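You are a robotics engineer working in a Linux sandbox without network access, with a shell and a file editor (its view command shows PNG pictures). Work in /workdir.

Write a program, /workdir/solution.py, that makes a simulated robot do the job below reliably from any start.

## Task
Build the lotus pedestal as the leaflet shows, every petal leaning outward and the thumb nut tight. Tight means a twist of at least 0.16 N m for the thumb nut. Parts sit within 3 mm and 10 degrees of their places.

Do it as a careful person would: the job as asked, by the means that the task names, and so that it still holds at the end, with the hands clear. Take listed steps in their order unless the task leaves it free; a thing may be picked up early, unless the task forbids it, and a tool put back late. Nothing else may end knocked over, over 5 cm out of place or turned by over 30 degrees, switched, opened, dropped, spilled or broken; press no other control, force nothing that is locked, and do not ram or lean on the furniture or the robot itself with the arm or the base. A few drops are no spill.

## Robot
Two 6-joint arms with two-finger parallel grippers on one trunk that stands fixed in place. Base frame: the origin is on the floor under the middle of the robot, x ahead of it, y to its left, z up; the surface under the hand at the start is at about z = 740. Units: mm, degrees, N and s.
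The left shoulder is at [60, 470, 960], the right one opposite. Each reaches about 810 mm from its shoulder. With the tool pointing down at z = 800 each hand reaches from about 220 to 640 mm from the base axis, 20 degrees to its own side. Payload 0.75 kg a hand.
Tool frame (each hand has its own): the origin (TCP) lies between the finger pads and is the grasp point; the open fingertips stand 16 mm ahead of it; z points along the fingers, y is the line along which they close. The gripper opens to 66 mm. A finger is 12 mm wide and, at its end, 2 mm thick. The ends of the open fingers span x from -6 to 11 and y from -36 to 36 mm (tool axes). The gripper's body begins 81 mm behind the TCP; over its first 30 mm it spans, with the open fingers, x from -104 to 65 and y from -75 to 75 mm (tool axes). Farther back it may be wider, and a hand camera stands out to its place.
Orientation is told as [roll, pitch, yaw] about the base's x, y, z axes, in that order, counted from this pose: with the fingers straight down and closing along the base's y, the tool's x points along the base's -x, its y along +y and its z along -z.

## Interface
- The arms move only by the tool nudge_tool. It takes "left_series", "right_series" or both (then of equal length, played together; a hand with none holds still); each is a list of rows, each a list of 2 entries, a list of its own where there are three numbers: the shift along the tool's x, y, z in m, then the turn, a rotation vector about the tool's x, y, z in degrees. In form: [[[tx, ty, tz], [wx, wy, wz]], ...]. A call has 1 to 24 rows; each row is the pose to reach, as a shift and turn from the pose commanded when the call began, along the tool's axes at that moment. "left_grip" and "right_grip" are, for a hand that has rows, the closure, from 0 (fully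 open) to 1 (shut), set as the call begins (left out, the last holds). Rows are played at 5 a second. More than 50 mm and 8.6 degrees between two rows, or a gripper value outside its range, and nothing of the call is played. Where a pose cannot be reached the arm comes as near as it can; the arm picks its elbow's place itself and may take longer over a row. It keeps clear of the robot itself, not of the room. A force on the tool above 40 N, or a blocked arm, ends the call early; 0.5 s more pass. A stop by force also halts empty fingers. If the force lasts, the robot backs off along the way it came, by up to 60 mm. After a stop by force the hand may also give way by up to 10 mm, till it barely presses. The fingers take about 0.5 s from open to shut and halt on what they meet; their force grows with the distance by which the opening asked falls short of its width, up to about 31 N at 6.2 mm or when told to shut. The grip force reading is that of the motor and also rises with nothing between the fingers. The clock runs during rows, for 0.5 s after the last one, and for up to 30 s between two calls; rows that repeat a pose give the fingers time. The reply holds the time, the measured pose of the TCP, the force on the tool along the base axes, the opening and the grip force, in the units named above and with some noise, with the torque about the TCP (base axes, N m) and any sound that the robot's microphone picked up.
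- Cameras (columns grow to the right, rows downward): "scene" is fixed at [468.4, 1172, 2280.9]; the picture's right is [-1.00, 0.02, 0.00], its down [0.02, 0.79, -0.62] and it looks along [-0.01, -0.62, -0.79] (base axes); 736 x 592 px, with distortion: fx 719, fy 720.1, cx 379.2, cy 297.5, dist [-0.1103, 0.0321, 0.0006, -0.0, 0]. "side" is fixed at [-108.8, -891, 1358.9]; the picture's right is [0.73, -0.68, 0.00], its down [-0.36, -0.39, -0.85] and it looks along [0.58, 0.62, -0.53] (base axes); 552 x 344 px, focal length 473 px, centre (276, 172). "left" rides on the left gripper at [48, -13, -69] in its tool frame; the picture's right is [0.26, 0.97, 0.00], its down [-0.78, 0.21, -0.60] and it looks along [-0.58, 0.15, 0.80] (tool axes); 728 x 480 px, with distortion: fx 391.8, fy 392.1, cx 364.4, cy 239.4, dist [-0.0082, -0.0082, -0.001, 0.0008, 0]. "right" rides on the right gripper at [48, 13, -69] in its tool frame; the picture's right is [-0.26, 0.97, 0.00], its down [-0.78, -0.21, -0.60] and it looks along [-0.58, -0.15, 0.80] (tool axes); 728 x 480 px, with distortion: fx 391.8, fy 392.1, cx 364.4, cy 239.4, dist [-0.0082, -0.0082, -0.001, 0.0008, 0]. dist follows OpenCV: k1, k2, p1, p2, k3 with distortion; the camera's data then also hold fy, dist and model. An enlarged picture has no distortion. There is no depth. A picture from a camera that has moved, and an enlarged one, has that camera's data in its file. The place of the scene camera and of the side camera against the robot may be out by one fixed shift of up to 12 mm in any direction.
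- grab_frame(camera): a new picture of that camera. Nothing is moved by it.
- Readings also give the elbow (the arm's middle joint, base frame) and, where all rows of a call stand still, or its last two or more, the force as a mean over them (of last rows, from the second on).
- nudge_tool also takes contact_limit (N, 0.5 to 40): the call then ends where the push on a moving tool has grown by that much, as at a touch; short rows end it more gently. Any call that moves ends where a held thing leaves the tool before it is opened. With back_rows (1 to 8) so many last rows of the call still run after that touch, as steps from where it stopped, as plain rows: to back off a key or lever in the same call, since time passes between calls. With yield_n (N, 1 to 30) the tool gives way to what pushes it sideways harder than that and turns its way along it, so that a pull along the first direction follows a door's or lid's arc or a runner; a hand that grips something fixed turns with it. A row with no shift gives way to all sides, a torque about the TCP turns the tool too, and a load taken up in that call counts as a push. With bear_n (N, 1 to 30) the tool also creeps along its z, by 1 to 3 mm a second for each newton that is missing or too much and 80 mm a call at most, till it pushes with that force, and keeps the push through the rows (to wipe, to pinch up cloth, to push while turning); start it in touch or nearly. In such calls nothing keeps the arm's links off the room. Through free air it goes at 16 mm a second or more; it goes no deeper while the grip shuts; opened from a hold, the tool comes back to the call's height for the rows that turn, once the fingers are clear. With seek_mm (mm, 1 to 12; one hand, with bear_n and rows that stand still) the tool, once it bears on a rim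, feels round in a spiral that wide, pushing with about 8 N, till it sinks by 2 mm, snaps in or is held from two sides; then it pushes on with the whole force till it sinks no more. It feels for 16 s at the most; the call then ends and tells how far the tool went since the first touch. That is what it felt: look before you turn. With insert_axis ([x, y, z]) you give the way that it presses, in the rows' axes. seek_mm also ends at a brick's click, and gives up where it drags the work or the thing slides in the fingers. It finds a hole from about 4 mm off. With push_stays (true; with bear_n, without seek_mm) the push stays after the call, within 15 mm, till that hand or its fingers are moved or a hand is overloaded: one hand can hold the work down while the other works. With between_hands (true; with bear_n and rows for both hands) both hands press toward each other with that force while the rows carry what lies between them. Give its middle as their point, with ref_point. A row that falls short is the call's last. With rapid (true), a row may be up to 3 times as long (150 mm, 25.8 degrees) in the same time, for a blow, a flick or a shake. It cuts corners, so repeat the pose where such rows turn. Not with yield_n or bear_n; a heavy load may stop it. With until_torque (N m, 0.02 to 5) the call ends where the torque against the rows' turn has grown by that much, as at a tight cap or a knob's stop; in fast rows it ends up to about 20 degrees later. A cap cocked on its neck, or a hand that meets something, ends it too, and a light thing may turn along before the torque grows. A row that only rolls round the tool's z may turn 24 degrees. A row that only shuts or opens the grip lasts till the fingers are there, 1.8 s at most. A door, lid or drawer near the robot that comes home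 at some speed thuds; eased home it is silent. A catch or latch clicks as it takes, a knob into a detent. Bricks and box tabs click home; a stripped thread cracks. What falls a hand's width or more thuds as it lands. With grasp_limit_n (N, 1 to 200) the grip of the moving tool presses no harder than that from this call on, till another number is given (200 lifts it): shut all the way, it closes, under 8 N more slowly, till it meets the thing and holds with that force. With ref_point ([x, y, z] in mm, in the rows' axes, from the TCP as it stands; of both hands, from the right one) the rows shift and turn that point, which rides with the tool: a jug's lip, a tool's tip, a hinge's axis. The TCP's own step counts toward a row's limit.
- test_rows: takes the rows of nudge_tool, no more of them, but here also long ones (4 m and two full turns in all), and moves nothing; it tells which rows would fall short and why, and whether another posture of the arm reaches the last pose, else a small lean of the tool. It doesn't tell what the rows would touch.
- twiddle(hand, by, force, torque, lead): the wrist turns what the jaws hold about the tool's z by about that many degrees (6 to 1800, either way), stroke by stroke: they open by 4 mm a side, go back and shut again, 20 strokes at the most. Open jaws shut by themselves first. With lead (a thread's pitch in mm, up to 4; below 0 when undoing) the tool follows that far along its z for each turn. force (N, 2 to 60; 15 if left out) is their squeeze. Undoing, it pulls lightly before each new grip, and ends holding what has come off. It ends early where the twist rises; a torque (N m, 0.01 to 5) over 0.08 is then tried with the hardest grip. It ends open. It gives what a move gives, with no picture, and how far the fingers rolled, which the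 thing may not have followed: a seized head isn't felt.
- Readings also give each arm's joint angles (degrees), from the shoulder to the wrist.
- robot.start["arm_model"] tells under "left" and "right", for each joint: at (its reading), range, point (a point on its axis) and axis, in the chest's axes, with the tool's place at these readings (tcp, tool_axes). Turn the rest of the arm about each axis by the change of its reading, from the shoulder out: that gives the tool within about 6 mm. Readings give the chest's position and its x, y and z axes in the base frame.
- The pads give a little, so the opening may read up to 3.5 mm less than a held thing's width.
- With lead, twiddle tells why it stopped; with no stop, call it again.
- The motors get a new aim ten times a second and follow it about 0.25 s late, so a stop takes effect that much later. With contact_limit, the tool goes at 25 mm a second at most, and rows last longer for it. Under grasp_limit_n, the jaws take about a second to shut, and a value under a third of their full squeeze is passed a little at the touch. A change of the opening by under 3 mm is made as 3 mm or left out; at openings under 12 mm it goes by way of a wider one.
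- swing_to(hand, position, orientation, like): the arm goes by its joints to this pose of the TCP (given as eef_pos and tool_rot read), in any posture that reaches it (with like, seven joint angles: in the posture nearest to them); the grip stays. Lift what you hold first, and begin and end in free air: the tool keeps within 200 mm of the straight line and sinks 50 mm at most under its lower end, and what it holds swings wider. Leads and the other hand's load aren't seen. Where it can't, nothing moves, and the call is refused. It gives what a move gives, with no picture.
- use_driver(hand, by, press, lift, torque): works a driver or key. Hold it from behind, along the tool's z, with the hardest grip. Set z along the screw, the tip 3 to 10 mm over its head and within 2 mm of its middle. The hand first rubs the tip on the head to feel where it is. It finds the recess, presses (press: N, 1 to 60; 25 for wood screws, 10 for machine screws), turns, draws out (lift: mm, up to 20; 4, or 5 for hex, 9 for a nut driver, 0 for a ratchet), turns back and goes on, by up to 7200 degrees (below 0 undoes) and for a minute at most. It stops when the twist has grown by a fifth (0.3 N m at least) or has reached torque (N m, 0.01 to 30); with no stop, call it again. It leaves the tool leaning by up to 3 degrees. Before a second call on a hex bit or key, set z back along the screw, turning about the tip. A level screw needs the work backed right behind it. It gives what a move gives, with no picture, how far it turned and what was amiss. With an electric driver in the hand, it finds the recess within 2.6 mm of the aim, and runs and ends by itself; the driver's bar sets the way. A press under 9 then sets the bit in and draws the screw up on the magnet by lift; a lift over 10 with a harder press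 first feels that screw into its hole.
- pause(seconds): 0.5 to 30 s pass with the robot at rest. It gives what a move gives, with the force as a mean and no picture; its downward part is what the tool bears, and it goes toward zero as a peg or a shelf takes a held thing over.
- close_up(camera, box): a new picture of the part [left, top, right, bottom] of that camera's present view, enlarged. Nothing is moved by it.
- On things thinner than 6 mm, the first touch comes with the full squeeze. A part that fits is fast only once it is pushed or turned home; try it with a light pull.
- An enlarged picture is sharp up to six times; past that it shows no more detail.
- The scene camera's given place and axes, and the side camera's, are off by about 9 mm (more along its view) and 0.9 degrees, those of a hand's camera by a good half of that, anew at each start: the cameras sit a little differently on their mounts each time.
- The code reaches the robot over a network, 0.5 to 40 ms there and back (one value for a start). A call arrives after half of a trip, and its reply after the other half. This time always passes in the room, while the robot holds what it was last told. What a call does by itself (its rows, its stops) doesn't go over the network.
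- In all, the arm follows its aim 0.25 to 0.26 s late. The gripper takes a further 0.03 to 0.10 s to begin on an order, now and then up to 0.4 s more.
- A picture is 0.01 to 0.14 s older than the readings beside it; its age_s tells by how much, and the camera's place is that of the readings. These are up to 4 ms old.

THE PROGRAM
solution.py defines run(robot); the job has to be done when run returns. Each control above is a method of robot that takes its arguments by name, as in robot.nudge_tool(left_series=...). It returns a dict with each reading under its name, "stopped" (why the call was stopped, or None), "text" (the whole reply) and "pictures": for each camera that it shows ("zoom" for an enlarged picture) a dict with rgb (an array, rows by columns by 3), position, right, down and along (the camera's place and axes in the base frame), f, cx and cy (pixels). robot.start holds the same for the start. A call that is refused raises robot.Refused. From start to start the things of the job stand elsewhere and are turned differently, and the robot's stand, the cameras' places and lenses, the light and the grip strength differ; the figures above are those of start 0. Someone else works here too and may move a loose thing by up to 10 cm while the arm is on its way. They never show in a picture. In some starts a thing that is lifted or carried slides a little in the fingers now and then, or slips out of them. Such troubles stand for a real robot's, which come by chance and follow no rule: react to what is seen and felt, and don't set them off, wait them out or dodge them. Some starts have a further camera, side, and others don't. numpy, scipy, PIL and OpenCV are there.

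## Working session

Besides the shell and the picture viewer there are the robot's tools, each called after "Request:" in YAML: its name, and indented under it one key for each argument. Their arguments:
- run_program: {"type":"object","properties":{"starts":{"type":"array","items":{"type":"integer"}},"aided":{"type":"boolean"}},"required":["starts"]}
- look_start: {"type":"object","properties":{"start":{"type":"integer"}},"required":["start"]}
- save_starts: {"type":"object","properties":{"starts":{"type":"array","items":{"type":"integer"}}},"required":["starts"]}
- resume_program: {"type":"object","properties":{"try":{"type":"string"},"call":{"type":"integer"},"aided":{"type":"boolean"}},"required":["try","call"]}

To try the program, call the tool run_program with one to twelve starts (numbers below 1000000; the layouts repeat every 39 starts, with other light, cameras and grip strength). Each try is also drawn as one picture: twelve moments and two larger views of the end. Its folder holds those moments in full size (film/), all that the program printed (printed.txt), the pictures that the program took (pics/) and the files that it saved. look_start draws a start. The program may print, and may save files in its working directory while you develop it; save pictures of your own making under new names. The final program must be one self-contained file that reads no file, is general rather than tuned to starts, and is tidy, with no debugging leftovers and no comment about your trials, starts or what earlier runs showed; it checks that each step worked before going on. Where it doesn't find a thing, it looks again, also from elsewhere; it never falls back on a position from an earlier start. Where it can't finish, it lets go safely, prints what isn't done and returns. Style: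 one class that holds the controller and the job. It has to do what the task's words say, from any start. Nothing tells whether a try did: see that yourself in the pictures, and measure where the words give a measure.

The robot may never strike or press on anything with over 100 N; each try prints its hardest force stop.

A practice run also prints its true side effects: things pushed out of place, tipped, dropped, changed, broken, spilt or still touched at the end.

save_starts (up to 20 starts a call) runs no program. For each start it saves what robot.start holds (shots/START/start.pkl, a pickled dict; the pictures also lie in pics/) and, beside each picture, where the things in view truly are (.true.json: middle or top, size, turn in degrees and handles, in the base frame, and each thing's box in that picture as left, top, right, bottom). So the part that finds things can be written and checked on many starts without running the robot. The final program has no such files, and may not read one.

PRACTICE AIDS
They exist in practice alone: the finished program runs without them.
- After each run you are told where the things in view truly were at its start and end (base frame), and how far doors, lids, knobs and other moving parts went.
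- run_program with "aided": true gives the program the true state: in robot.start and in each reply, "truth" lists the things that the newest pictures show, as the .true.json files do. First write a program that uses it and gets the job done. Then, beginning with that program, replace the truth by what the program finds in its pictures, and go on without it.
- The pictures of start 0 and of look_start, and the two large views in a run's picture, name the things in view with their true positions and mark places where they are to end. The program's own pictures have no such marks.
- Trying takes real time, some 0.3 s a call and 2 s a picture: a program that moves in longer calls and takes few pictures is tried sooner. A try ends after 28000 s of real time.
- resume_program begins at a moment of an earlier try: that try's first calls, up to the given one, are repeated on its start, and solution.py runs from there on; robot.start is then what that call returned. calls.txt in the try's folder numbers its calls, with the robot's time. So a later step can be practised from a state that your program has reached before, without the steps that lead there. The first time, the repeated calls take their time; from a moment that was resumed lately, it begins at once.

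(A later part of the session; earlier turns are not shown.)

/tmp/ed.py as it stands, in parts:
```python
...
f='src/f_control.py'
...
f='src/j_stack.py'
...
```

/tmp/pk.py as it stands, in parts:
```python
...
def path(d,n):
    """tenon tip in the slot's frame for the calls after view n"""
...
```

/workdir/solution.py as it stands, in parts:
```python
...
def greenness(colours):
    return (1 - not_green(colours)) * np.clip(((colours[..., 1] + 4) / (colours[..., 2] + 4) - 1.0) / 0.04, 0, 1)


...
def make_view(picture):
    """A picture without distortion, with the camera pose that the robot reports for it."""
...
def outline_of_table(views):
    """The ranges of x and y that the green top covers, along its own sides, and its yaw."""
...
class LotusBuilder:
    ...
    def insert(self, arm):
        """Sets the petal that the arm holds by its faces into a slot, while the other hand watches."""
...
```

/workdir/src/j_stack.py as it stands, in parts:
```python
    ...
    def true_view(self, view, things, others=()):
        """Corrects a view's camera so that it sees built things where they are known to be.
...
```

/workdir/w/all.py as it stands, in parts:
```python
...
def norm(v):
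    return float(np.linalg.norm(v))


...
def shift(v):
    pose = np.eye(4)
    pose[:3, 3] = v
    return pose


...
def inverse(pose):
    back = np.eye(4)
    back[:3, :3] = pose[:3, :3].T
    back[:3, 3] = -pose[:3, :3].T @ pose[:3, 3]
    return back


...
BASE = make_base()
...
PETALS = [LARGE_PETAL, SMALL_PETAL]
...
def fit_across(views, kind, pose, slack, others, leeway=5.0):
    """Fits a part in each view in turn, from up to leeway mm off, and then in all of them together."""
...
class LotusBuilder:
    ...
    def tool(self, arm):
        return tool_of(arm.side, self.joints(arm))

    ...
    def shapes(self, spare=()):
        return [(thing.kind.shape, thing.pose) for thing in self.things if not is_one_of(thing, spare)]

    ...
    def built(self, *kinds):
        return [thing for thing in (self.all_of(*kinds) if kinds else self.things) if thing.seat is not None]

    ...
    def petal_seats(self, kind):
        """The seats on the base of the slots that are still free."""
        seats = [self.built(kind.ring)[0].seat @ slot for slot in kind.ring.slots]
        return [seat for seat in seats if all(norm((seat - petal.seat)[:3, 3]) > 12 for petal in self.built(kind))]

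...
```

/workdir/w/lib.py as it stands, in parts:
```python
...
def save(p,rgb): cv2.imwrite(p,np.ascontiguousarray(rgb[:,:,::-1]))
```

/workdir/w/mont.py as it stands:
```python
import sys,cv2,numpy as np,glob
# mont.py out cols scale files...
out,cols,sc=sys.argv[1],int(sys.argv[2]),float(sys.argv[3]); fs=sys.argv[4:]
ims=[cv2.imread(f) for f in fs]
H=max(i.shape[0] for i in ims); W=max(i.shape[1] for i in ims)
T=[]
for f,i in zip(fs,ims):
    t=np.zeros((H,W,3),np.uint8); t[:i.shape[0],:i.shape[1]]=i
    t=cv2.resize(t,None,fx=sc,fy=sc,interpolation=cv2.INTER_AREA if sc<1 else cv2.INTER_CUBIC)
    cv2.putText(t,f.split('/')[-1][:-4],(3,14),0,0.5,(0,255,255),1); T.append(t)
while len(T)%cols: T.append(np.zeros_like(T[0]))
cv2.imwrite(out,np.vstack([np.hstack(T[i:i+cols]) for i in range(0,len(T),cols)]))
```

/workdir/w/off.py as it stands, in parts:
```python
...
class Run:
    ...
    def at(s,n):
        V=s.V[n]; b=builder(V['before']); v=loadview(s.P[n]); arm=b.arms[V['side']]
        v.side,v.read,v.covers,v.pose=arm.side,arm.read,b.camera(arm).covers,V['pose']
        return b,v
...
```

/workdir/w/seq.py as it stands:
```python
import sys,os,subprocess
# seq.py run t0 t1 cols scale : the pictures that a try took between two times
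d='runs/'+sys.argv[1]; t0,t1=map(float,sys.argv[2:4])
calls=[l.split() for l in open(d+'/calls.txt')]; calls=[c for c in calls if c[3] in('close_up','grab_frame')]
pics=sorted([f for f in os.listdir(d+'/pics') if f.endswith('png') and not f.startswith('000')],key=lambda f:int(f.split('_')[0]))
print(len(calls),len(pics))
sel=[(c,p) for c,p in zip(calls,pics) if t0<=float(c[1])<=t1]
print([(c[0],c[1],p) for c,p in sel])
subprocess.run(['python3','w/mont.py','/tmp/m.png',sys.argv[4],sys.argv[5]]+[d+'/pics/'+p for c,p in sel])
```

View /tmp/a.png

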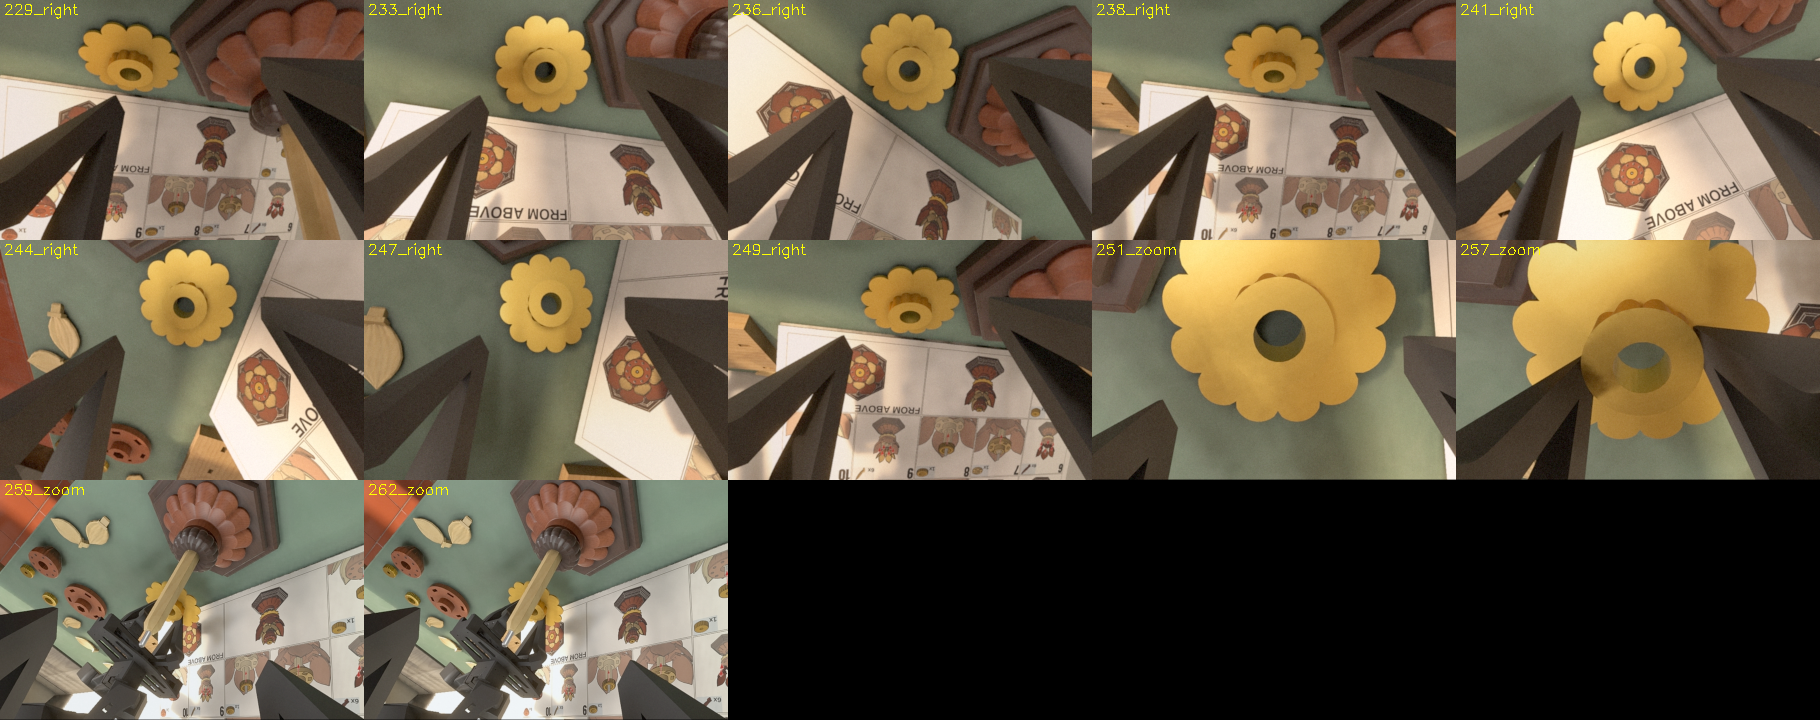

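View /tmp/b.png

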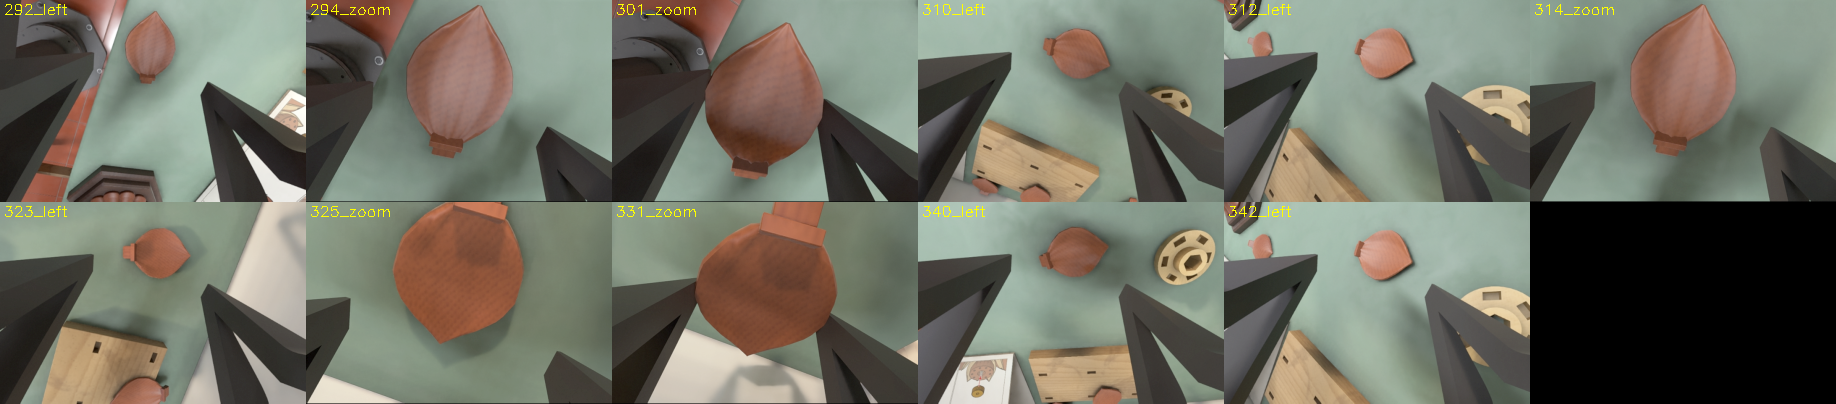

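View /tmp/b2.png

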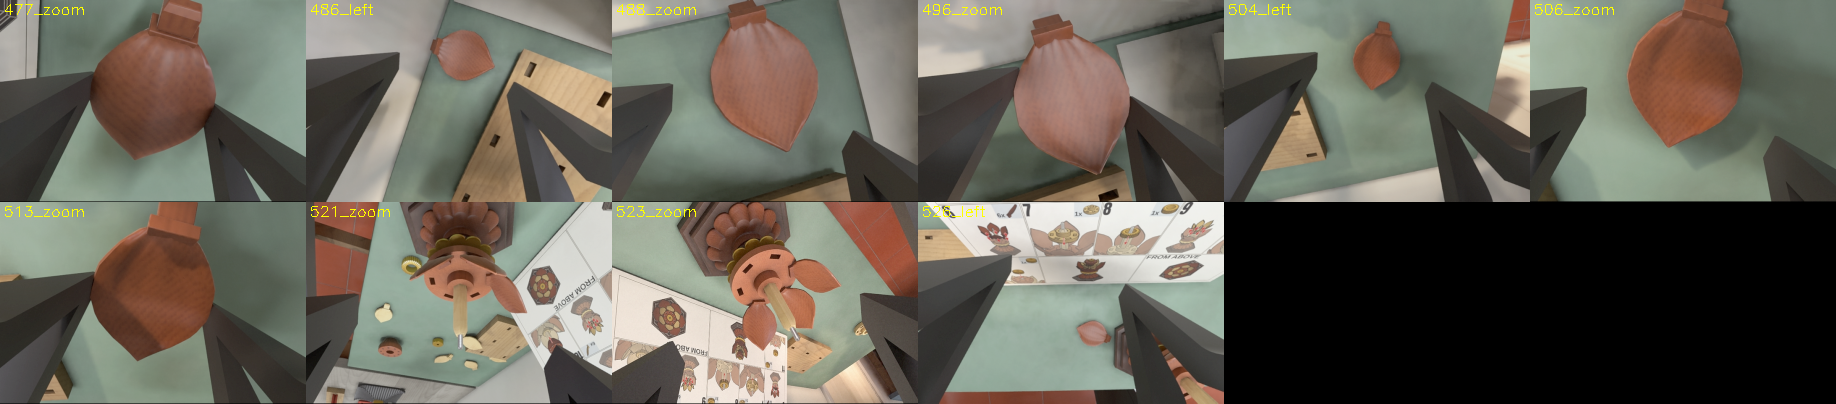

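View /tmp/c.png

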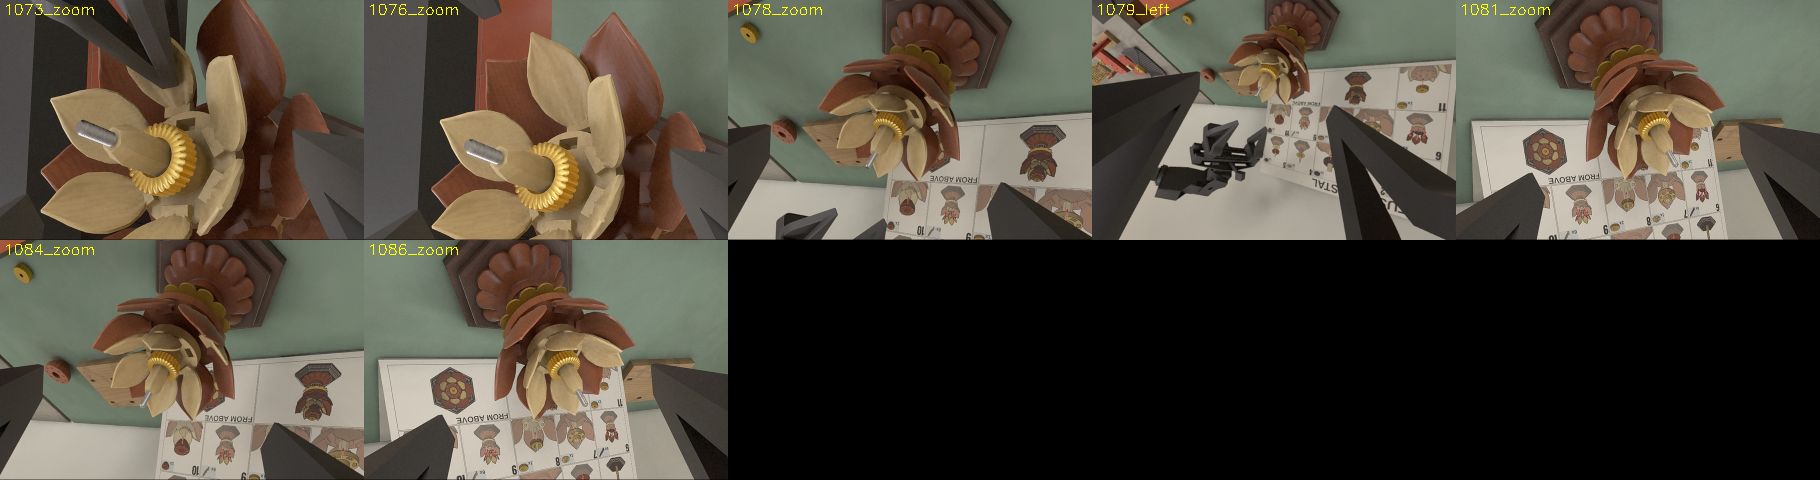

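View /tmp/d.png

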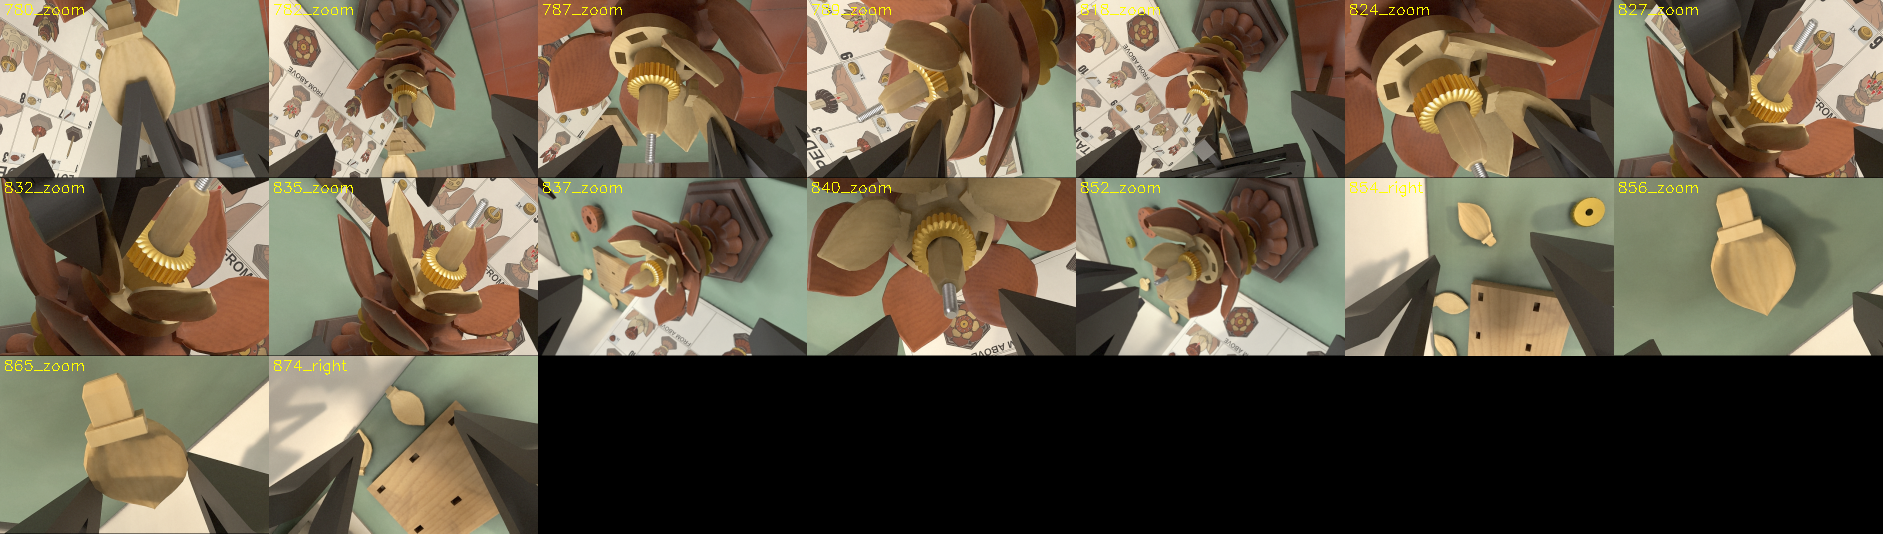

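```bash
cd /workdir && ls -t w/*.py /tmp/*.py | head -12; grep -ln "seen_in_slot\|sunk" w/*.py /tmp/*.py; grep -n "^def outline_of_table" -A34 src/d_vision.py; grep -n "    def obstacles" -A16 src/f_control.py;  grep -n "    def put_on_post" -A28 src/j_stack.py; grep -n "    def lower" -A26 src/*.py | cut -d- -f3-; ls runs/041_start65/pics | grep png | sort -n | head -50 | tr '\n' ' '
```

```text
/tmp/t95.py
w/x14.py
/tmp/e2.py
w/all.py
w/o7.py
w/o6.py
w/tail.py
/tmp/e1.py
w/o5.py
w/o4.py
w/o3.py
w/o2.py
w/all.py
w/o2.py
w/o6.py
w/tail.py
/tmp/before.py
/tmp/e1.py
/tmp/t.py
317:def outline_of_table(views):
318-    """The ranges of x and y that the green top covers, along its own sides, and its yaw."""
319-    cells = np.dstack([*np.meshgrid(np.arange(150, 900, 3.0), np.arange(-900, 900, 3.0)), np.full((600, 250), TABLE)])
320-    green = np.zeros(cells.shape[:2], np.uint8)
321-    for view in views:
322-        mask = cv2.morphologyEx((greenness(view.smooth) > 0.5).astype(np.uint8), cv2.MORPH_OPEN, np.ones((7, 7)))
323-        green |= cv2.remap(mask, project(view, cells).astype(np.float32), None, cv2.INTER_NEAREST)
324-    _, labels, sizes, _ = cv2.connectedComponentsWithStats(green)
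325-    points = cells[(labels > 0) & (sizes[labels, 4] > 2000)]
326-    yaw = min(np.arange(-12, 12.1, 0.25), key=lambda angle: np.ptp(np.percentile(points @ heading(angle), [0.3, 99.7])))
327-    return np.percentile(points @ about_z(yaw)[:, :2], [0.2, 99.8], axis=0).T, yaw
328-
329-
216:    def obstacles(self, arm=None, spare=()):
217-        """All but the table that is in an arm's way, leaving out the spared things."""
218-        bodies = [(thing.kind.solid, thing.pose) for thing in self.things if not is_one_of(thing, spare)]
219-        return self.fixtures + bodies + (self.arm_bodies(self.other(arm), self.joints(self.other(arm))) if arm else [])
220-
221-    def clearance(self, bodies, obstacles, enough=30.0, table=True):
222-        gap = enough
223-        for body in bodies:
224-            if table:
225-                gap = min(gap, (body[0].dots @ body[1][2, :3]).min() + body[1][2, 3] - TABLE)
226-            for obstacle in obstacles:
227-                gap = gap_between(body, obstacle, gap) if gap > 0 else gap
228-        return gap
229-
230-    def room_for(self, arm, poses, width, obstacles, enough=10.0):
231-        """The least gap around a hand at these poses. Its body needs more, and its fingertips may meet the table."""
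232-        gap = enough
150:    def put_on_post(self, arm):
151-        """Lowers the held round part over the post, down to its seat."""
152-        load, watcher = arm.load, self.other(arm)
153-        kind, level = load.kind, LEVELS[load.kind.name]
154-        self.locate_base(watcher, self.watch(watcher))
155-        way = self.threading(arm, kind, load.hold, load.width)
156-        if way is None:
157-            self.lay_down(arm)
158-            return self.arrange_base()
159-        self.aim_over_post(arm, way)
160-        seated = self.base.pose @ way.seat @ inverse(load.hold)
161-        over = shift(Z * (POST_TOP - 8 - level)) @ seated
162-        self.glide(arm, shift(Z * 12) @ over)
163-        self.settle(arm, shift(Z * 12) @ over, load.hold[:3, 3])
164-        short = self.lower(arm, shift(Z * max(168 - level, 0)) @ seated, 9, (1.5, 3))
165-        if short < 4 and level + way.drop < 168:
166-            short = self.lower(arm, shift(Z * way.drop) @ seated, 14, (1.5, 1.5, 2.5))
167-        if short > 5 and arm.load and self.tool(arm)[2, 3] - seated[2, 3] > 165 - level:
168-            self.glide(arm, shift(Z * 25) @ over, 14, free=False)
169-            need(False, f"the {kind.name} doesn't go over the post")
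170-        self.let_go(arm, load.width + 12)
171-        self.confirm_seated(watcher, kind, way.seat)
172-
173-    def confirm_seated(self, watcher, kind, seat):
174-        """Takes a part for built in, if the watching hand sees it on its seat."""
175-        view = self.look(watcher, self.base_frame())
176-        thing = self.add(Record(kind=kind, pose=self.base.pose @ seat), seat)
177-        self.locate_base(watcher, view)
178-        self.true_view(view, self.built())
src/j_stack.py:134:    def lower(self, arm, pose, pace, sway):
        """Lowers the tool to the pose, swaying where it is held up; tells how far above it stays."""
        self.glide(arm, shift(-Z * 1.5) @ pose, pace, free=False)
        for radius in sway:
            short = self.tool(arm)[2, 3] - pose[2, 3]
            if short < 2.0 or not arm.load:
                break
            press = shift(Z * max(short - 7, -3)) @ pose
            around = [moved(press, radius * np.r_[heading(angle), 0, 0, 1.2 * np.sin(np.radians(2 * angle + 40))])
                      for angle in range(0, 361, 45)] + [press]
            route = [joints for joints in (self.reach(arm, place) for place in around) if joints is not None]
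            self.follow({arm.side: route or [self.joints(arm)]}, 2 * radius, False)
            if self.tool(arm)[2, 3] - pose[2, 3] < short - 2:
                self.glide(arm, shift(-Z * 2.5) @ pose, pace, free=False)
        return self.tool(arm)[2, 3] - pose[2, 3]

    def put_on_post(self, arm):
        """Lowers the held round part over the post, down to its seat."""
        load, watcher = arm.load, self.other(arm)
        kind, level = load.kind, LEVELS[load.kind.name]
        self.locate_base(watcher, self.watch(watcher))
        way = self.threading(arm, kind, load.hold, load.width)
        if way is None:
            self.lay_down(arm)
            return self.arrange_base()
        self.aim_over_post(arm, way)
        seated = self.base.pose @ way.seat @ inverse(load.hold)
000_left.png 000_right.png 000_scene.png 000_side.png 008_left.png 011_left.png 013_left.png 016_left.png 020_left.png 023_left.png 025_left.png 031_right.png 033_right.png 036_right.png 038_right.png 042_right.png 045_right.png 047_right.png 053_left.png 058_right.png 060_right.png 064_right.png 066_right.png 069_right.png 071_right.png 073_right.png 079_left.png 081_left.png 085_left.png 087_left.png 089_left.png 092_left.png 094_left.png 097_left.png 099_zoom.png 102_left.png 105_left.png 108_left.png 110_left.png 113_zoom.png 118_zoom.png 120_zoom.png 125_zoom.png 126_zoom.png 136_zoom.png 138_left.png 141_zoom.png 146_zoom.png 148_zoom.png 153_zoom.png 
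```

```bash
cd /workdir && python3 w/seq.py 041_start65 20 200 8 0.32 | cut -c1-1800; cp /tmp/m.png /tmp/a.png
```

```text
80 80
[('13', '20.0', '016_left.png'), ('16', '28.7', '020_left.png'), ('18', '32.3', '023_left.png'), ('20', '35.6', '025_left.png'), ('24', '46.6', '031_right.png'), ('26', '50.1', '033_right.png'), ('28', '52.7', '036_right.png'), ('30', '56.9', '038_right.png'), ('33', '65.7', '042_right.png'), ('35', '69.3', '045_right.png'), ('37', '72.7', '047_right.png'), ('41', '83.8', '053_left.png'), ('45', '94.9', '058_right.png'), ('47', '98.2', '060_right.png'), ('50', '104.0', '064_right.png'), ('52', '105.5', '066_right.png'), ('54', '108.7', '069_right.png'), ('56', '111.3', '071_right.png'), ('58', '112.8', '073_right.png'), ('62', '121.2', '079_left.png'), ('64', '124.4', '081_left.png'), ('67', '130.1', '085_left.png'), ('69', '131.7', '087_left.png'), ('71', '135.1', '089_left.png'), ('73', '137.4', '092_left.png'), ('75', '139.2', '094_left.png'), ('77', '170.9', '097_left.png'), ('79', '175.3', '099_zoom.png'), ('82', '179.0', '102_left.png'), ('84', '187.6', '105_left.png'), ('87', '193.5', '108_left.png'), ('89', '196.2', '110_left.png')]
```

View /tmp/a.png

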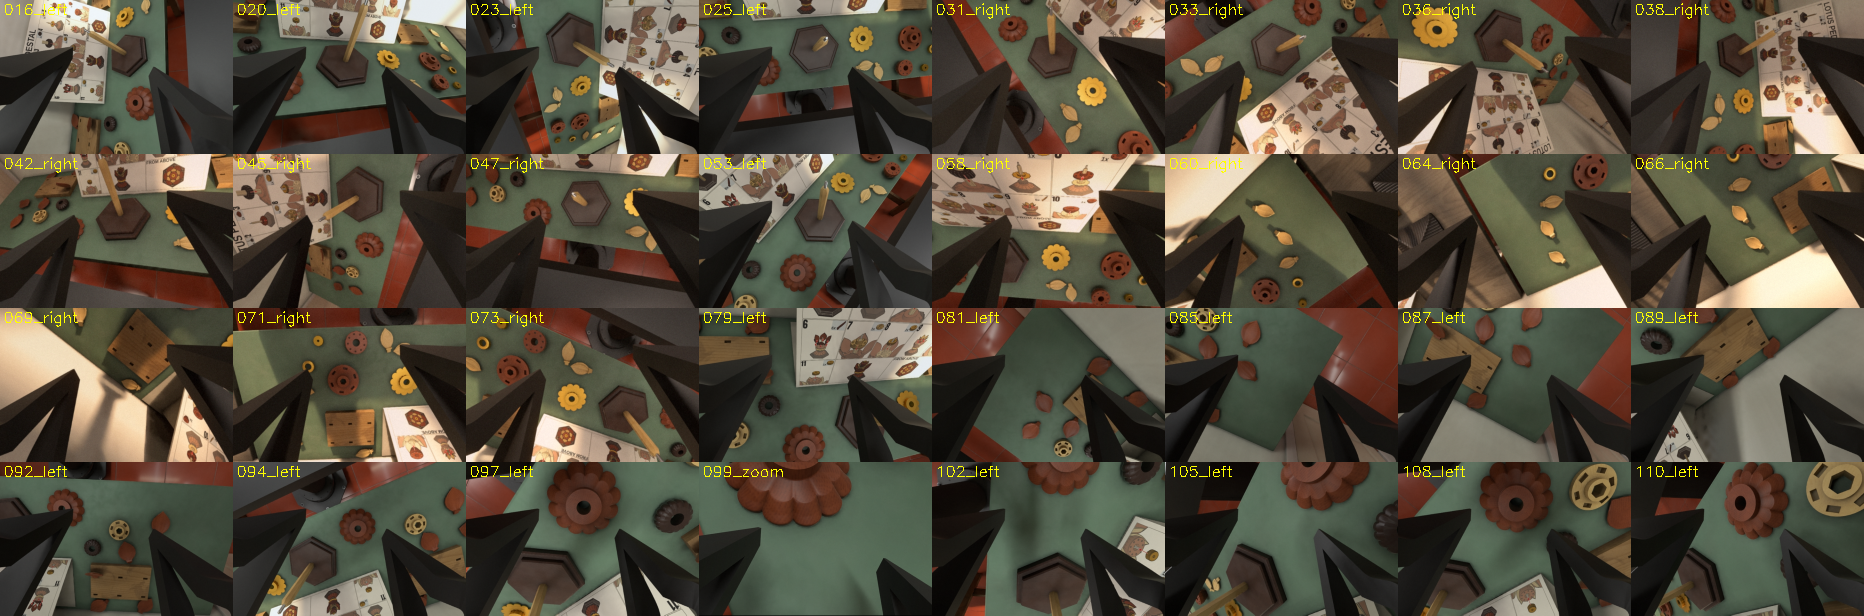

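```bash
cd /workdir && grep -n "^def greenness" -A14 src/*.py | cut -d- -f3-; grep -n "^def not_green" -A6 src/*.py | cut -d- -f3-; cat > /tmp/t65.py <<'E'
import sys,json,cv2,numpy as np
sys.path.insert(0,'/workdir')
from solution import *
def load(n):
    p='/workdir/runs/041_start65/pics/'+n
    j=json.load(open(p+'.json')); j['rgb']=cv2.imread(p+'.png')[...,::-1]; return make_view(j)
ns='058_right 060_right 064_right 066_right 069_right 071_right 073_right 079_left 081_left 085_left 087_left 089_left 092_left 094_left'.split()
vs=[load(n) for n in ns]
print(outline_of_table(vs))
ims=[]
for v in vs[:7]+[load(n) for n in ('233_right','244_right','247_right')]:
    im=v.smooth[...,::-1].astype(np.uint8).copy(); g=(greenness(v.smooth)*255).astype(np.uint8)
    ims.append(cv2.resize(np.vstack([im,np.dstack([g]*3)]),None,fx=.5,fy=.5))
cv2.imwrite('/tmp/a.png',np.vstack([np.hstack(ims[:5]),np.hstack(ims[5:])]))
E
python3 /tmp/t65.py; cat w/o6.py | head -50
```

```text
src/c_parts.py:24:def greenness(colours):
    return (1 - not_green(colours)) * np.clip(((colours[..., 1] + 4) / (colours[..., 2] + 4) - 1.0) / 0.04, 0, 1)


def prism(radius, low, high):
    return loft([circle(radius, low, 12), circle(radius, high, 12)])


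def make_base():
    post = loft([hexagon(16, 26), hexagon(16, 183), hexagon(8, 191.5)])
    foot = loft([hexagon(149, 0), hexagon(149, 10.5), hexagon(124.4, 10.5), hexagon(124.4, 26)])
    stud = loft([circle(3, 191.5, 12), circle(3, 208, 12), circle(2, 209, 12)])
    return Record(name="base", shape=make_shape(foot, post, stud), tint=not_green, count=1, period=60,
                  solid=make_solid(loft([hexagon(149, 0), hexagon(149, 10.5), hexagon(124.4, 26)]), post,
                                   prism(3, 191, 209)))
src/c_parts.py:14:def not_green(colours):
    return np.clip(((colours[..., 0] + 4) / (colours[..., 1] + 4) - 0.9) / 0.1, 0, 1)


def drabness(colours):
    """Dark wood: neither green nor of a strong hue, or too dark to tell."""
    hueless = np.clip((1.75 - (colours[..., 0] + 4) / (colours[..., 2] + 4)) / 0.25, 0, 1)
(array([[ 231.8869529 ,  693.07634754],
       [-231.02922246,  729.02183415]]), np.float64(-2.25))
exec(open('/workdir/w/off.py').read())
rows=pickle.load(open('/tmp/rows.pkl','rb')); R={}; bad=[]
for sup,d,n,res,after,dips in rows:
    r=R.get(d) or R.setdefault(d,Run(d))
    b,v=r.at(n); arm=b.arms[-v.side]; kind=arm.load.kind; held=b.tool(arm)@arm.load.hold
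    seat=min(b.petal_seats(kind),key=lambda s:norm((b.base.pose@s-held)[:3,3]))
    b.look=lambda *a:v; hold=arm.load.hold
    if not b.seen_in_slot(b.arms[v.side],arm,seat): bad.append(('missed',d,n))
    arm.load.hold=hold
    m=max(k for k in r.V if k<n); b2,v2=r.at(m); v2.covers=v.covers; b.look=lambda *a:v2
    if b.seen_in_slot(b.arms[v.side],arm,seat): bad.append(('false',d,n))
print(len(rows),bad)
```

View /tmp/a.png

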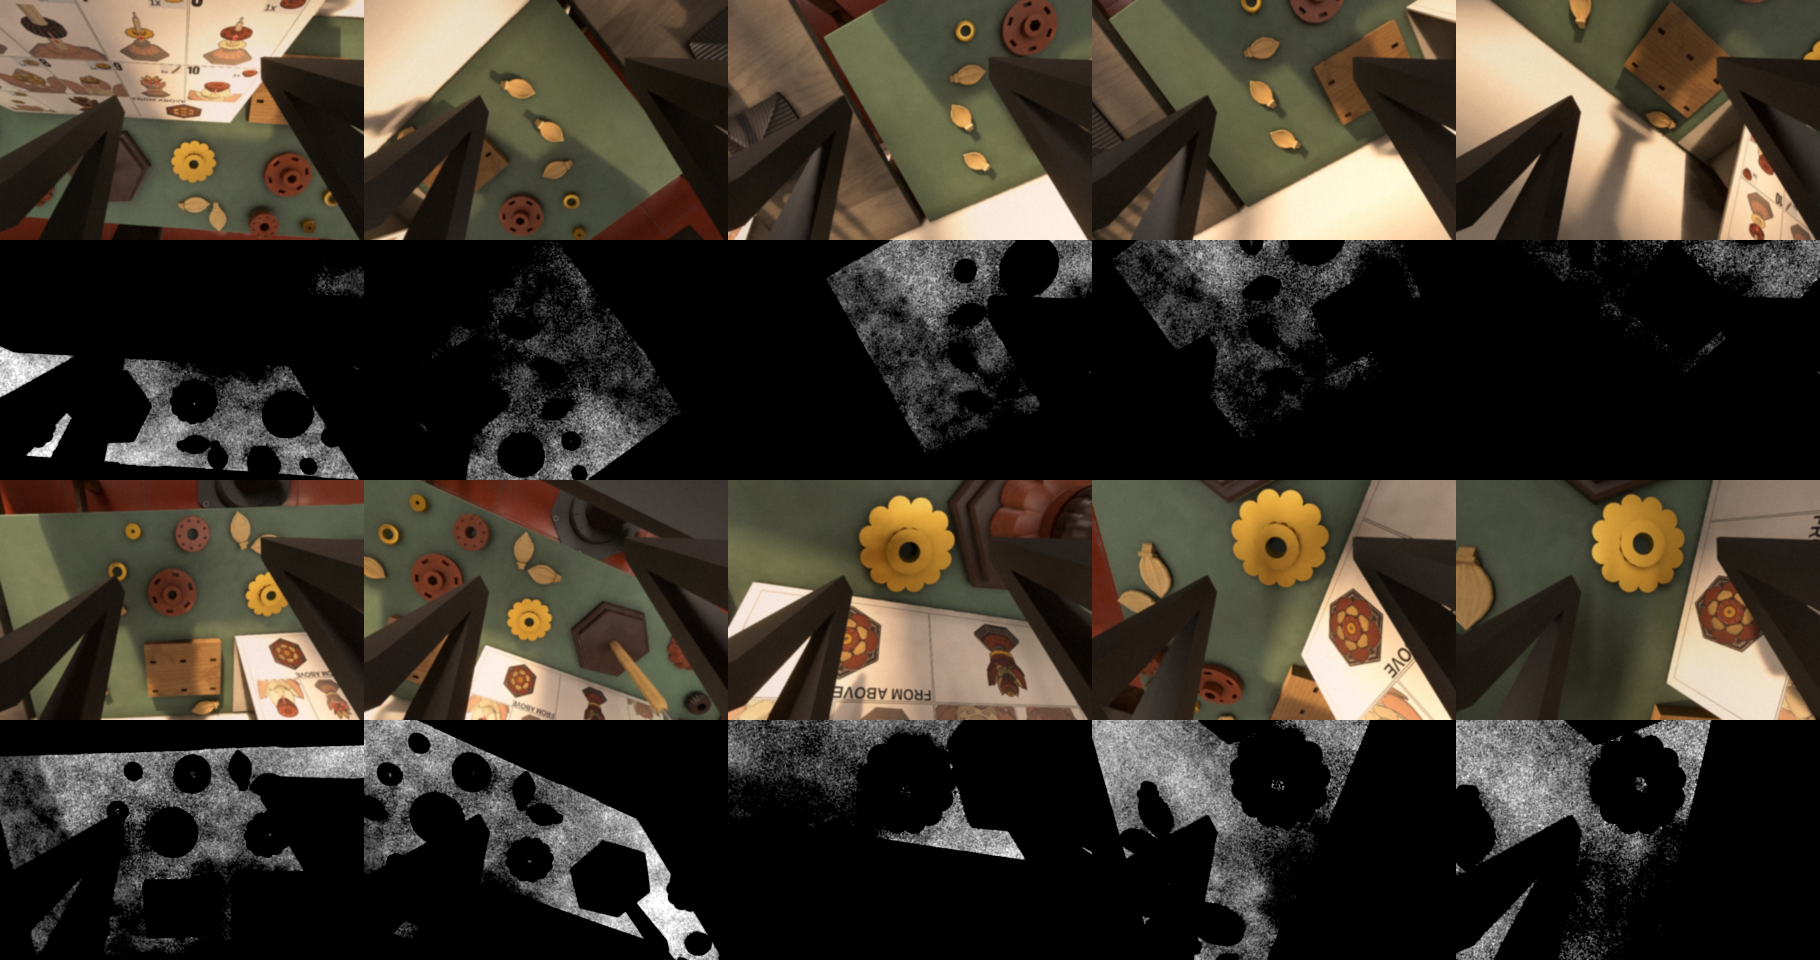

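```bash
cd /workdir && cat > /tmp/wb.py <<'E'
import glob,os,cv2,numpy as np
for d in sorted(glob.glob('runs/04[01]_*')+glob.glob('runs/03[67]_*')):
    out=[]
    for cam in ('left','right'):
        ps=sorted(glob.glob(d+f'/pics/*_{cam}.png'),key=lambda p:int(os.path.basename(p).split('_')[0]))[1:19]
        cs=[]
        for p in ps:
            c=cv2.resize(cv2.imread(p)[...,::-1],None,fx=.125,fy=.125,interpolation=cv2.INTER_AREA).reshape(-1,3)+4.
            c=c[c[:,1]>40]; r=c/c[:,1:2]; o=np.argsort(r[:,0]); cs.append(np.median(r[o[:len(o)//4]],0))
        cs=np.array(cs); out.append('%.2f %.2f (first %.2f)'%(*np.median(cs,0)[[0,2]],cs[0,0]))
    print(d[5:],*out,sep='   ')
E
python3 /tmp/wb.py; sed -n 1,24p src/c_parts.py; grep -n "Record(name=name\|self.arms = " -B1 -A5 src/f_control.py; grep -n "make_view" src/*.py
```

```text
036_start39   0.87 0.83 (first 0.87)   0.84 0.83 (first 0.84)
036_start40   0.85 0.79 (first 0.85)   0.87 0.78 (first 0.87)
036_start41   0.85 0.81 (first 0.85)   0.86 0.83 (first 0.85)
036_start42   0.89 0.82 (first 0.88)   0.88 0.82 (first 0.88)
036_start43   0.82 0.84 (first 0.82)   0.82 0.85 (first 0.82)
036_start44   0.81 0.84 (first 0.81)   0.84 0.83 (first 0.84)
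036_start45   0.85 0.87 (first 0.85)   0.84 0.87 (first 0.84)
036_start46   0.83 0.88 (first 0.82)   0.84 0.85 (first 0.84)
036_start47   0.85 0.82 (first 0.85)   0.85 0.82 (first 0.85)
036_start48   0.80 0.92 (first 0.80)   0.82 0.90 (first 0.82)
036_start49   0.88 0.82 (first 0.88)   0.87 0.81 (first 0.87)
036_start50   0.84 0.86 (first 0.84)   0.83 0.84 (first 0.83)
037_start51   0.81 0.84 (first 0.81)   0.84 0.84 (first 0.84)
037_start52   0.87 0.82 (first 0.87)   0.83 0.85 (first 0.83)
037_start53   0.83 0.88 (first 0.83)   0.83 0.85 (first 0.84)
037_start54   0.84 0.83 (first 0.84)   0.83 0.85 (first 0.84)
037_start55   0.86 0.82 (first 0.87)   0.86 0.83 (first 0.87)
037_start56   0.83 0.85 (first 0.84)   0.85 0.84 (first 0.85)
037_start57   0.85 0.86 (first 0.84)   0.81 0.87 (first 0.82)
037_start58   0.86 0.83 (first 0.86)   0.85 0.85 (first 0.86)
037_start59   0.83 0.84 (first 0.83)   0.87 0.83 (first 0.86)
037_start60   0.88 0.84 (first 0.88)   0.86 0.84 (first 0.86)
037_start61   0.86 0.81 (first 0.86)   0.88 0.80 (first 0.87)
037_start62   0.90 0.83 (first 0.90)   0.89 0.84 (first 0.88)
040_start63   0.87 0.85 (first 0.87)   0.86 0.84 (first 0.86)
040_start94   0.92 0.78 (first 0.92)   0.87 0.81 (first 0.88)
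040_start95   0.82 0.86 (first 0.82)   0.82 0.88 (first 0.82)
040_start97   0.87 0.81 (first 0.86)   0.83 0.83 (first 0.83)
041_start64   0.88 0.81 (first 0.88)   0.88 0.83 (first 0.88)
041_start65   0.84 0.83 (first 0.84)   0.95 0.78 (first 0.94)
041_start66   0.84 0.89 (first 0.84)   0.90 0.85 (first 0.90)
041_start67   0.89 0.81 (first 0.89)   0.86 0.81 (first 0.85)
041_start68   0.87 0.79 (first 0.86)   0.84 0.78 (first 0.84)
041_start69   0.88 0.87 (first 0.88)   0.85 0.87 (first 0.85)
041_start70   0.87 0.82 (first 0.87)   0.87 0.82 (first 0.87)
041_start71   0.87 0.86 (first 0.87)   0.91 0.78 (first 0.90)
041_start72   0.88 0.86 (first 0.88)   0.90 0.85 (first 0.90)
041_start73   0.89 0.81 (first 0.89)   0.89 0.77 (first 0.90)
041_start74   0.83 0.82 (first 0.83)   0.88 0.79 (first 0.88)
041_start75   0.87 0.84 (first 0.87)   0.81 0.90 (first 0.81)
# ---------------------------------------------------------------- the parts

def redness(colours):
    return np.clip((colours[..., 0] / (colours[..., 1] + 4) - 1.15) / 0.25, 0, 1)


def warmth(colours):
    """Pale wood and brass: warmer than the green table, yet not red."""
    red, green, blue = np.moveaxis(colours + 4, -1, 0)
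    return (np.clip((red / green - 0.93) / 0.08, 0, 1) * np.clip((1.9 - red / green) / 0.3, 0, 1)
            * np.clip((red / blue - 0.95) / 0.15, 0, 1))


def not_green(colours):
    return np.clip(((colours[..., 0] + 4) / (colours[..., 1] + 4) - 0.9) / 0.1, 0, 1)


def drabness(colours):
    """Dark wood: neither green nor of a strong hue, or too dark to tell."""
    hueless = np.clip((1.75 - (colours[..., 0] + 4) / (colours[..., 2] + 4)) / 0.25, 0, 1)
    return np.maximum(not_green(colours) * hueless, np.clip((42 - colours[..., 1]) / 12, 0, 1))


def greenness(colours):
7-        self.robot = robot
8:        self.arms = {side: Record(name=name, side=side, offsets=np.zeros(6), mount=np.eye(4), way=np.zeros(6, int),
9-                                  learnt_lag=np.zeros((2, 6)), lens=robot.start["pictures"][name], load=None)
10-                     for name, side in (("left", 1), ("right", -1))}
11-        self.things = []
12-        self.fixtures, self.mirages = [], []
13-        self.base = self.table = self.table_size = None
src/d_vision.py:3:def make_view(picture):
src/f_control.py:355:            view = make_view(self.robot.close_up(camera=arm.name, box=box)["pictures"]["zoom"])
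src/f_control.py:357:            view = make_view(self.robot.grab_frame(camera=arm.name)["pictures"][arm.name])
```

```bash
cd /workdir && cat > w/o8.py <<'E'
exec(open('/workdir/w/off.py').read())
import json,cv2
def probe(b,view,kind,seat,held):
    pose=b.base.pose@seat
    b.true_view(view,b.built(BASE,kind.ring,*PETALS),[(kind.shape,pose)])
    fs=[fit_across([view],kind,g,[1.5,1.5,1.5,3,3,3],b.shapes(),3) for g in (pose,held)]
    out=fit_across([view],kind,pose@shift(X*7),[2,2,2,4,4,4],b.shapes(),3)
    best=max(fs,key=lambda f:f.support); loc=lambda p:(inverse(pose)@p)[:3,3]
    return np.r_[fs[0].support,fs[1].support,out.support,loc(held),loc(best.pose),loc(out.pose)]
rows=pickle.load(open('/tmp/rows.pkl','rb')); R={}; A=[]
for sup,d,n,res,after,dips in rows:
    r=R.get(d) or R.setdefault(d,Run(d))
    b,v=r.at(n); arm=b.arms[-v.side]; kind=arm.load.kind; held=b.tool(arm)@arm.load.hold
    seat=min(b.petal_seats(kind),key=lambda s:norm((b.base.pose@s-held)[:3,3]))
    A.append(probe(b,v,kind,seat,held))
A=np.array(A); np.save('/tmp/A.npy',A); np.set_printoptions(precision=2,suppress=True,linewidth=150)
print(np.percentile(A,[0,1,5,50,95,99,100],axis=0))
print('rival',A[(A[:,2]>A[:,:2].max(1)-0.05)&(A[:,9]>3.5)])
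E
time python3 w/o8.py 2>&1 | tail -30; python3 w/mont.py /tmp/m.png 3 0.9 $(python3 - <<'E'
import os
d='runs/041_start70/pics/'
ps=sorted([f for f in os.listdir(d) if f.endswith('png')],key=lambda f:int(f.split('_')[0]))
i=ps.index('1073_zoom.png'); print(*[d+p for p in ps[i-4:i+2]])
E
); grep -n "^10[0-2][0-9] \|^9[89][0-9] " runs/041_start70/calls.txt | cut -d: -f2 | tr '\n' ';'
```

```text
[[ 0.46  0.29  0.04 -1.62 -1.89 -1.12 -1.99 -2.35 -1.48  1.29 -2.73 -4.49]
 [ 0.49  0.48  0.05 -1.55 -1.56 -0.54 -1.34 -1.49 -1.07  2.4  -2.31 -3.57]
 [ 0.54  0.53  0.09 -1.22 -1.22 -0.14 -1.05 -1.15 -0.84  3.21 -1.22 -3.2 ]
 [ 0.71  0.7   0.23 -0.42 -0.04  0.53 -0.18 -0.03 -0.03  7.    0.    0.  ]
 [ 0.83  0.84  0.8   0.52  1.17  1.51  0.53  0.87  0.91  7.    1.42  0.  ]
 [ 0.89  0.89  0.88  0.83  1.66  2.03  0.84  1.33  1.66  7.03  2.19  0.  ]
 [ 0.92  0.92  0.92  2.12  1.86  2.16  1.94  1.54  2.11  7.28  2.47  1.88]]
rival [[ 0.64  0.63  0.71 -0.22 -0.14  0.9   0.02 -0.33  0.32  4.87  0.93 -1.25]
 [ 0.64  0.64  0.6   0.05 -0.04  0.41 -0.05  0.07 -0.24  4.8   0.81 -3.31]
 [ 0.64  0.63  0.6   0.29  0.21  0.87  0.4  -0.04  0.09  4.9   0.2  -2.79]
 [ 0.67  0.67  0.62 -0.31  0.5   1.11 -0.61  0.34  0.36  4.69  0.39 -3.19]
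 [ 0.69  0.68  0.64 -1.29  0.81  1.06  0.02  0.2  -0.48  4.04  0.1  -3.17]
 [ 0.71  0.71  0.67 -0.6   0.36  1.11 -0.18 -0.29 -0.41  4.16  0.11 -3.25]
 [ 0.71  0.7   0.67 -0.46  1.02  0.7   0.87  0.71 -0.11  6.24 -0.67 -0.84]
 [ 0.76  0.75  0.8  -0.26 -0.11  0.12 -0.67 -1.29 -0.55  6.48  0.73 -2.54]
 [ 0.73  0.74  0.78 -0.55  0.75  0.59 -0.17  0.59  0.8   5.04  1.75 -4.49]
 [ 0.73  0.72  0.68 -0.92  1.18  1.14 -0.28  0.01 -0.7   4.53  0.75 -3.58]
 [ 0.75  0.74  0.71 -0.98  0.5   0.84  0.15  0.84 -0.59  5.32 -0.21 -3.54]
 [ 0.79  0.76  0.78 -0.82 -0.12  0.66 -1.99 -1.24 -0.34  5.5  -0.07 -2.68]
 [ 0.75  0.75  0.71 -0.41  0.27  1.22  0.33 -0.44 -0.05  4.23 -0.46 -3.13]
 [ 0.77  0.77  0.73 -1.    0.59  1.07 -0.86  0.36  0.78  4.79  0.14 -2.83]
 [ 0.83  0.83  0.81 -0.19  0.08 -0.14 -0.06  0.32 -0.1   6.84 -0.33 -1.72]
 [ 0.82  0.82  0.86 -0.57  0.57  0.38  1.61 -0.11  0.92  7.28 -0.86 -1.77]
 [ 0.82  0.82  0.86 -0.89 -0.01  0.34  0.73 -0.22  1.3   6.77 -0.4  -1.89]
 [ 0.82  0.81  0.85 -0.45  0.4   0.32 -0.12 -0.03 -0.38  4.91  0.4  -3.2 ]
 [ 0.84  0.88  0.87 -0.82 -0.23  0.52 -0.41  1.16  0.48  3.81  0.01 -2.3 ]
 [ 0.9   0.9   0.87 -0.18  0.54  0.63 -0.47  0.52  0.43  4.59  1.03 -2.  ]]
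980 1563.2 s close_up;981 1565.7 s nudge_tool;982 1566.4 s nudge_tool;983 1567.2 s nudge_tool;984 1568.7 s nudge_tool;985 1569.9 s nudge_tool;986 1570.6 s nudge_tool;987 1571.4 s nudge_tool;988 1572.9 s nudge_tool;989 1574.1 s nudge_tool;990 1574.8 s nudge_tool;991 1576.4 s nudge_tool;992 1577.5 s nudge_tool;993 1578.3 s nudge_tool;994 1579.0 s nudge_tool;995 1580.6 s nudge_tool;996 1581.7 s nudge_tool;997 1582.5 s nudge_tool;998 1583.2 s nudge_tool;999 1584.8 s nudge_tool;1000 1586.0 s nudge_tool;1001 1586.8 s nudge_tool;1002 1587.8 s nudge_tool;1003 1589.3 s nudge_tool;1004 1590.5 s nudge_tool;1005 1595.4 s nudge_tool;1006 1597.2 s nudge_tool;1007 1602.1 s nudge_tool;1008 1603.7 s nudge_tool;1009 1604.4 s nudge_tool;1010 1604.5 s close_up;1011 1605.5 s nudge_tool;1012 1607.1 s nudge_tool;1013 1607.1 s close_up;1014 1609.3 s nudge_tool;1015 1609.3 s close_up;1016 1609.4 s grab_frame;1017 1615.1 s nudge_tool;1018 1615.1 s close_up;1019 1616.7 s pause;1020 1617.7 s nudge_tool;1021 1617.7 s close_up;1022 1618.7 s nudge_tool;1023 1618.7 s close_up;1024 1621.5 s nudge_tool;1025 1626.5 s nudge_tool;1026 1627.4 s nudge_tool;1027 1627.4 s grab_frame;1028 1630.5 s nudge_tool;1029 1630.6 s grab_frame;real	0m54.341s
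user	0m43.570s
sys	0m1.007s
```

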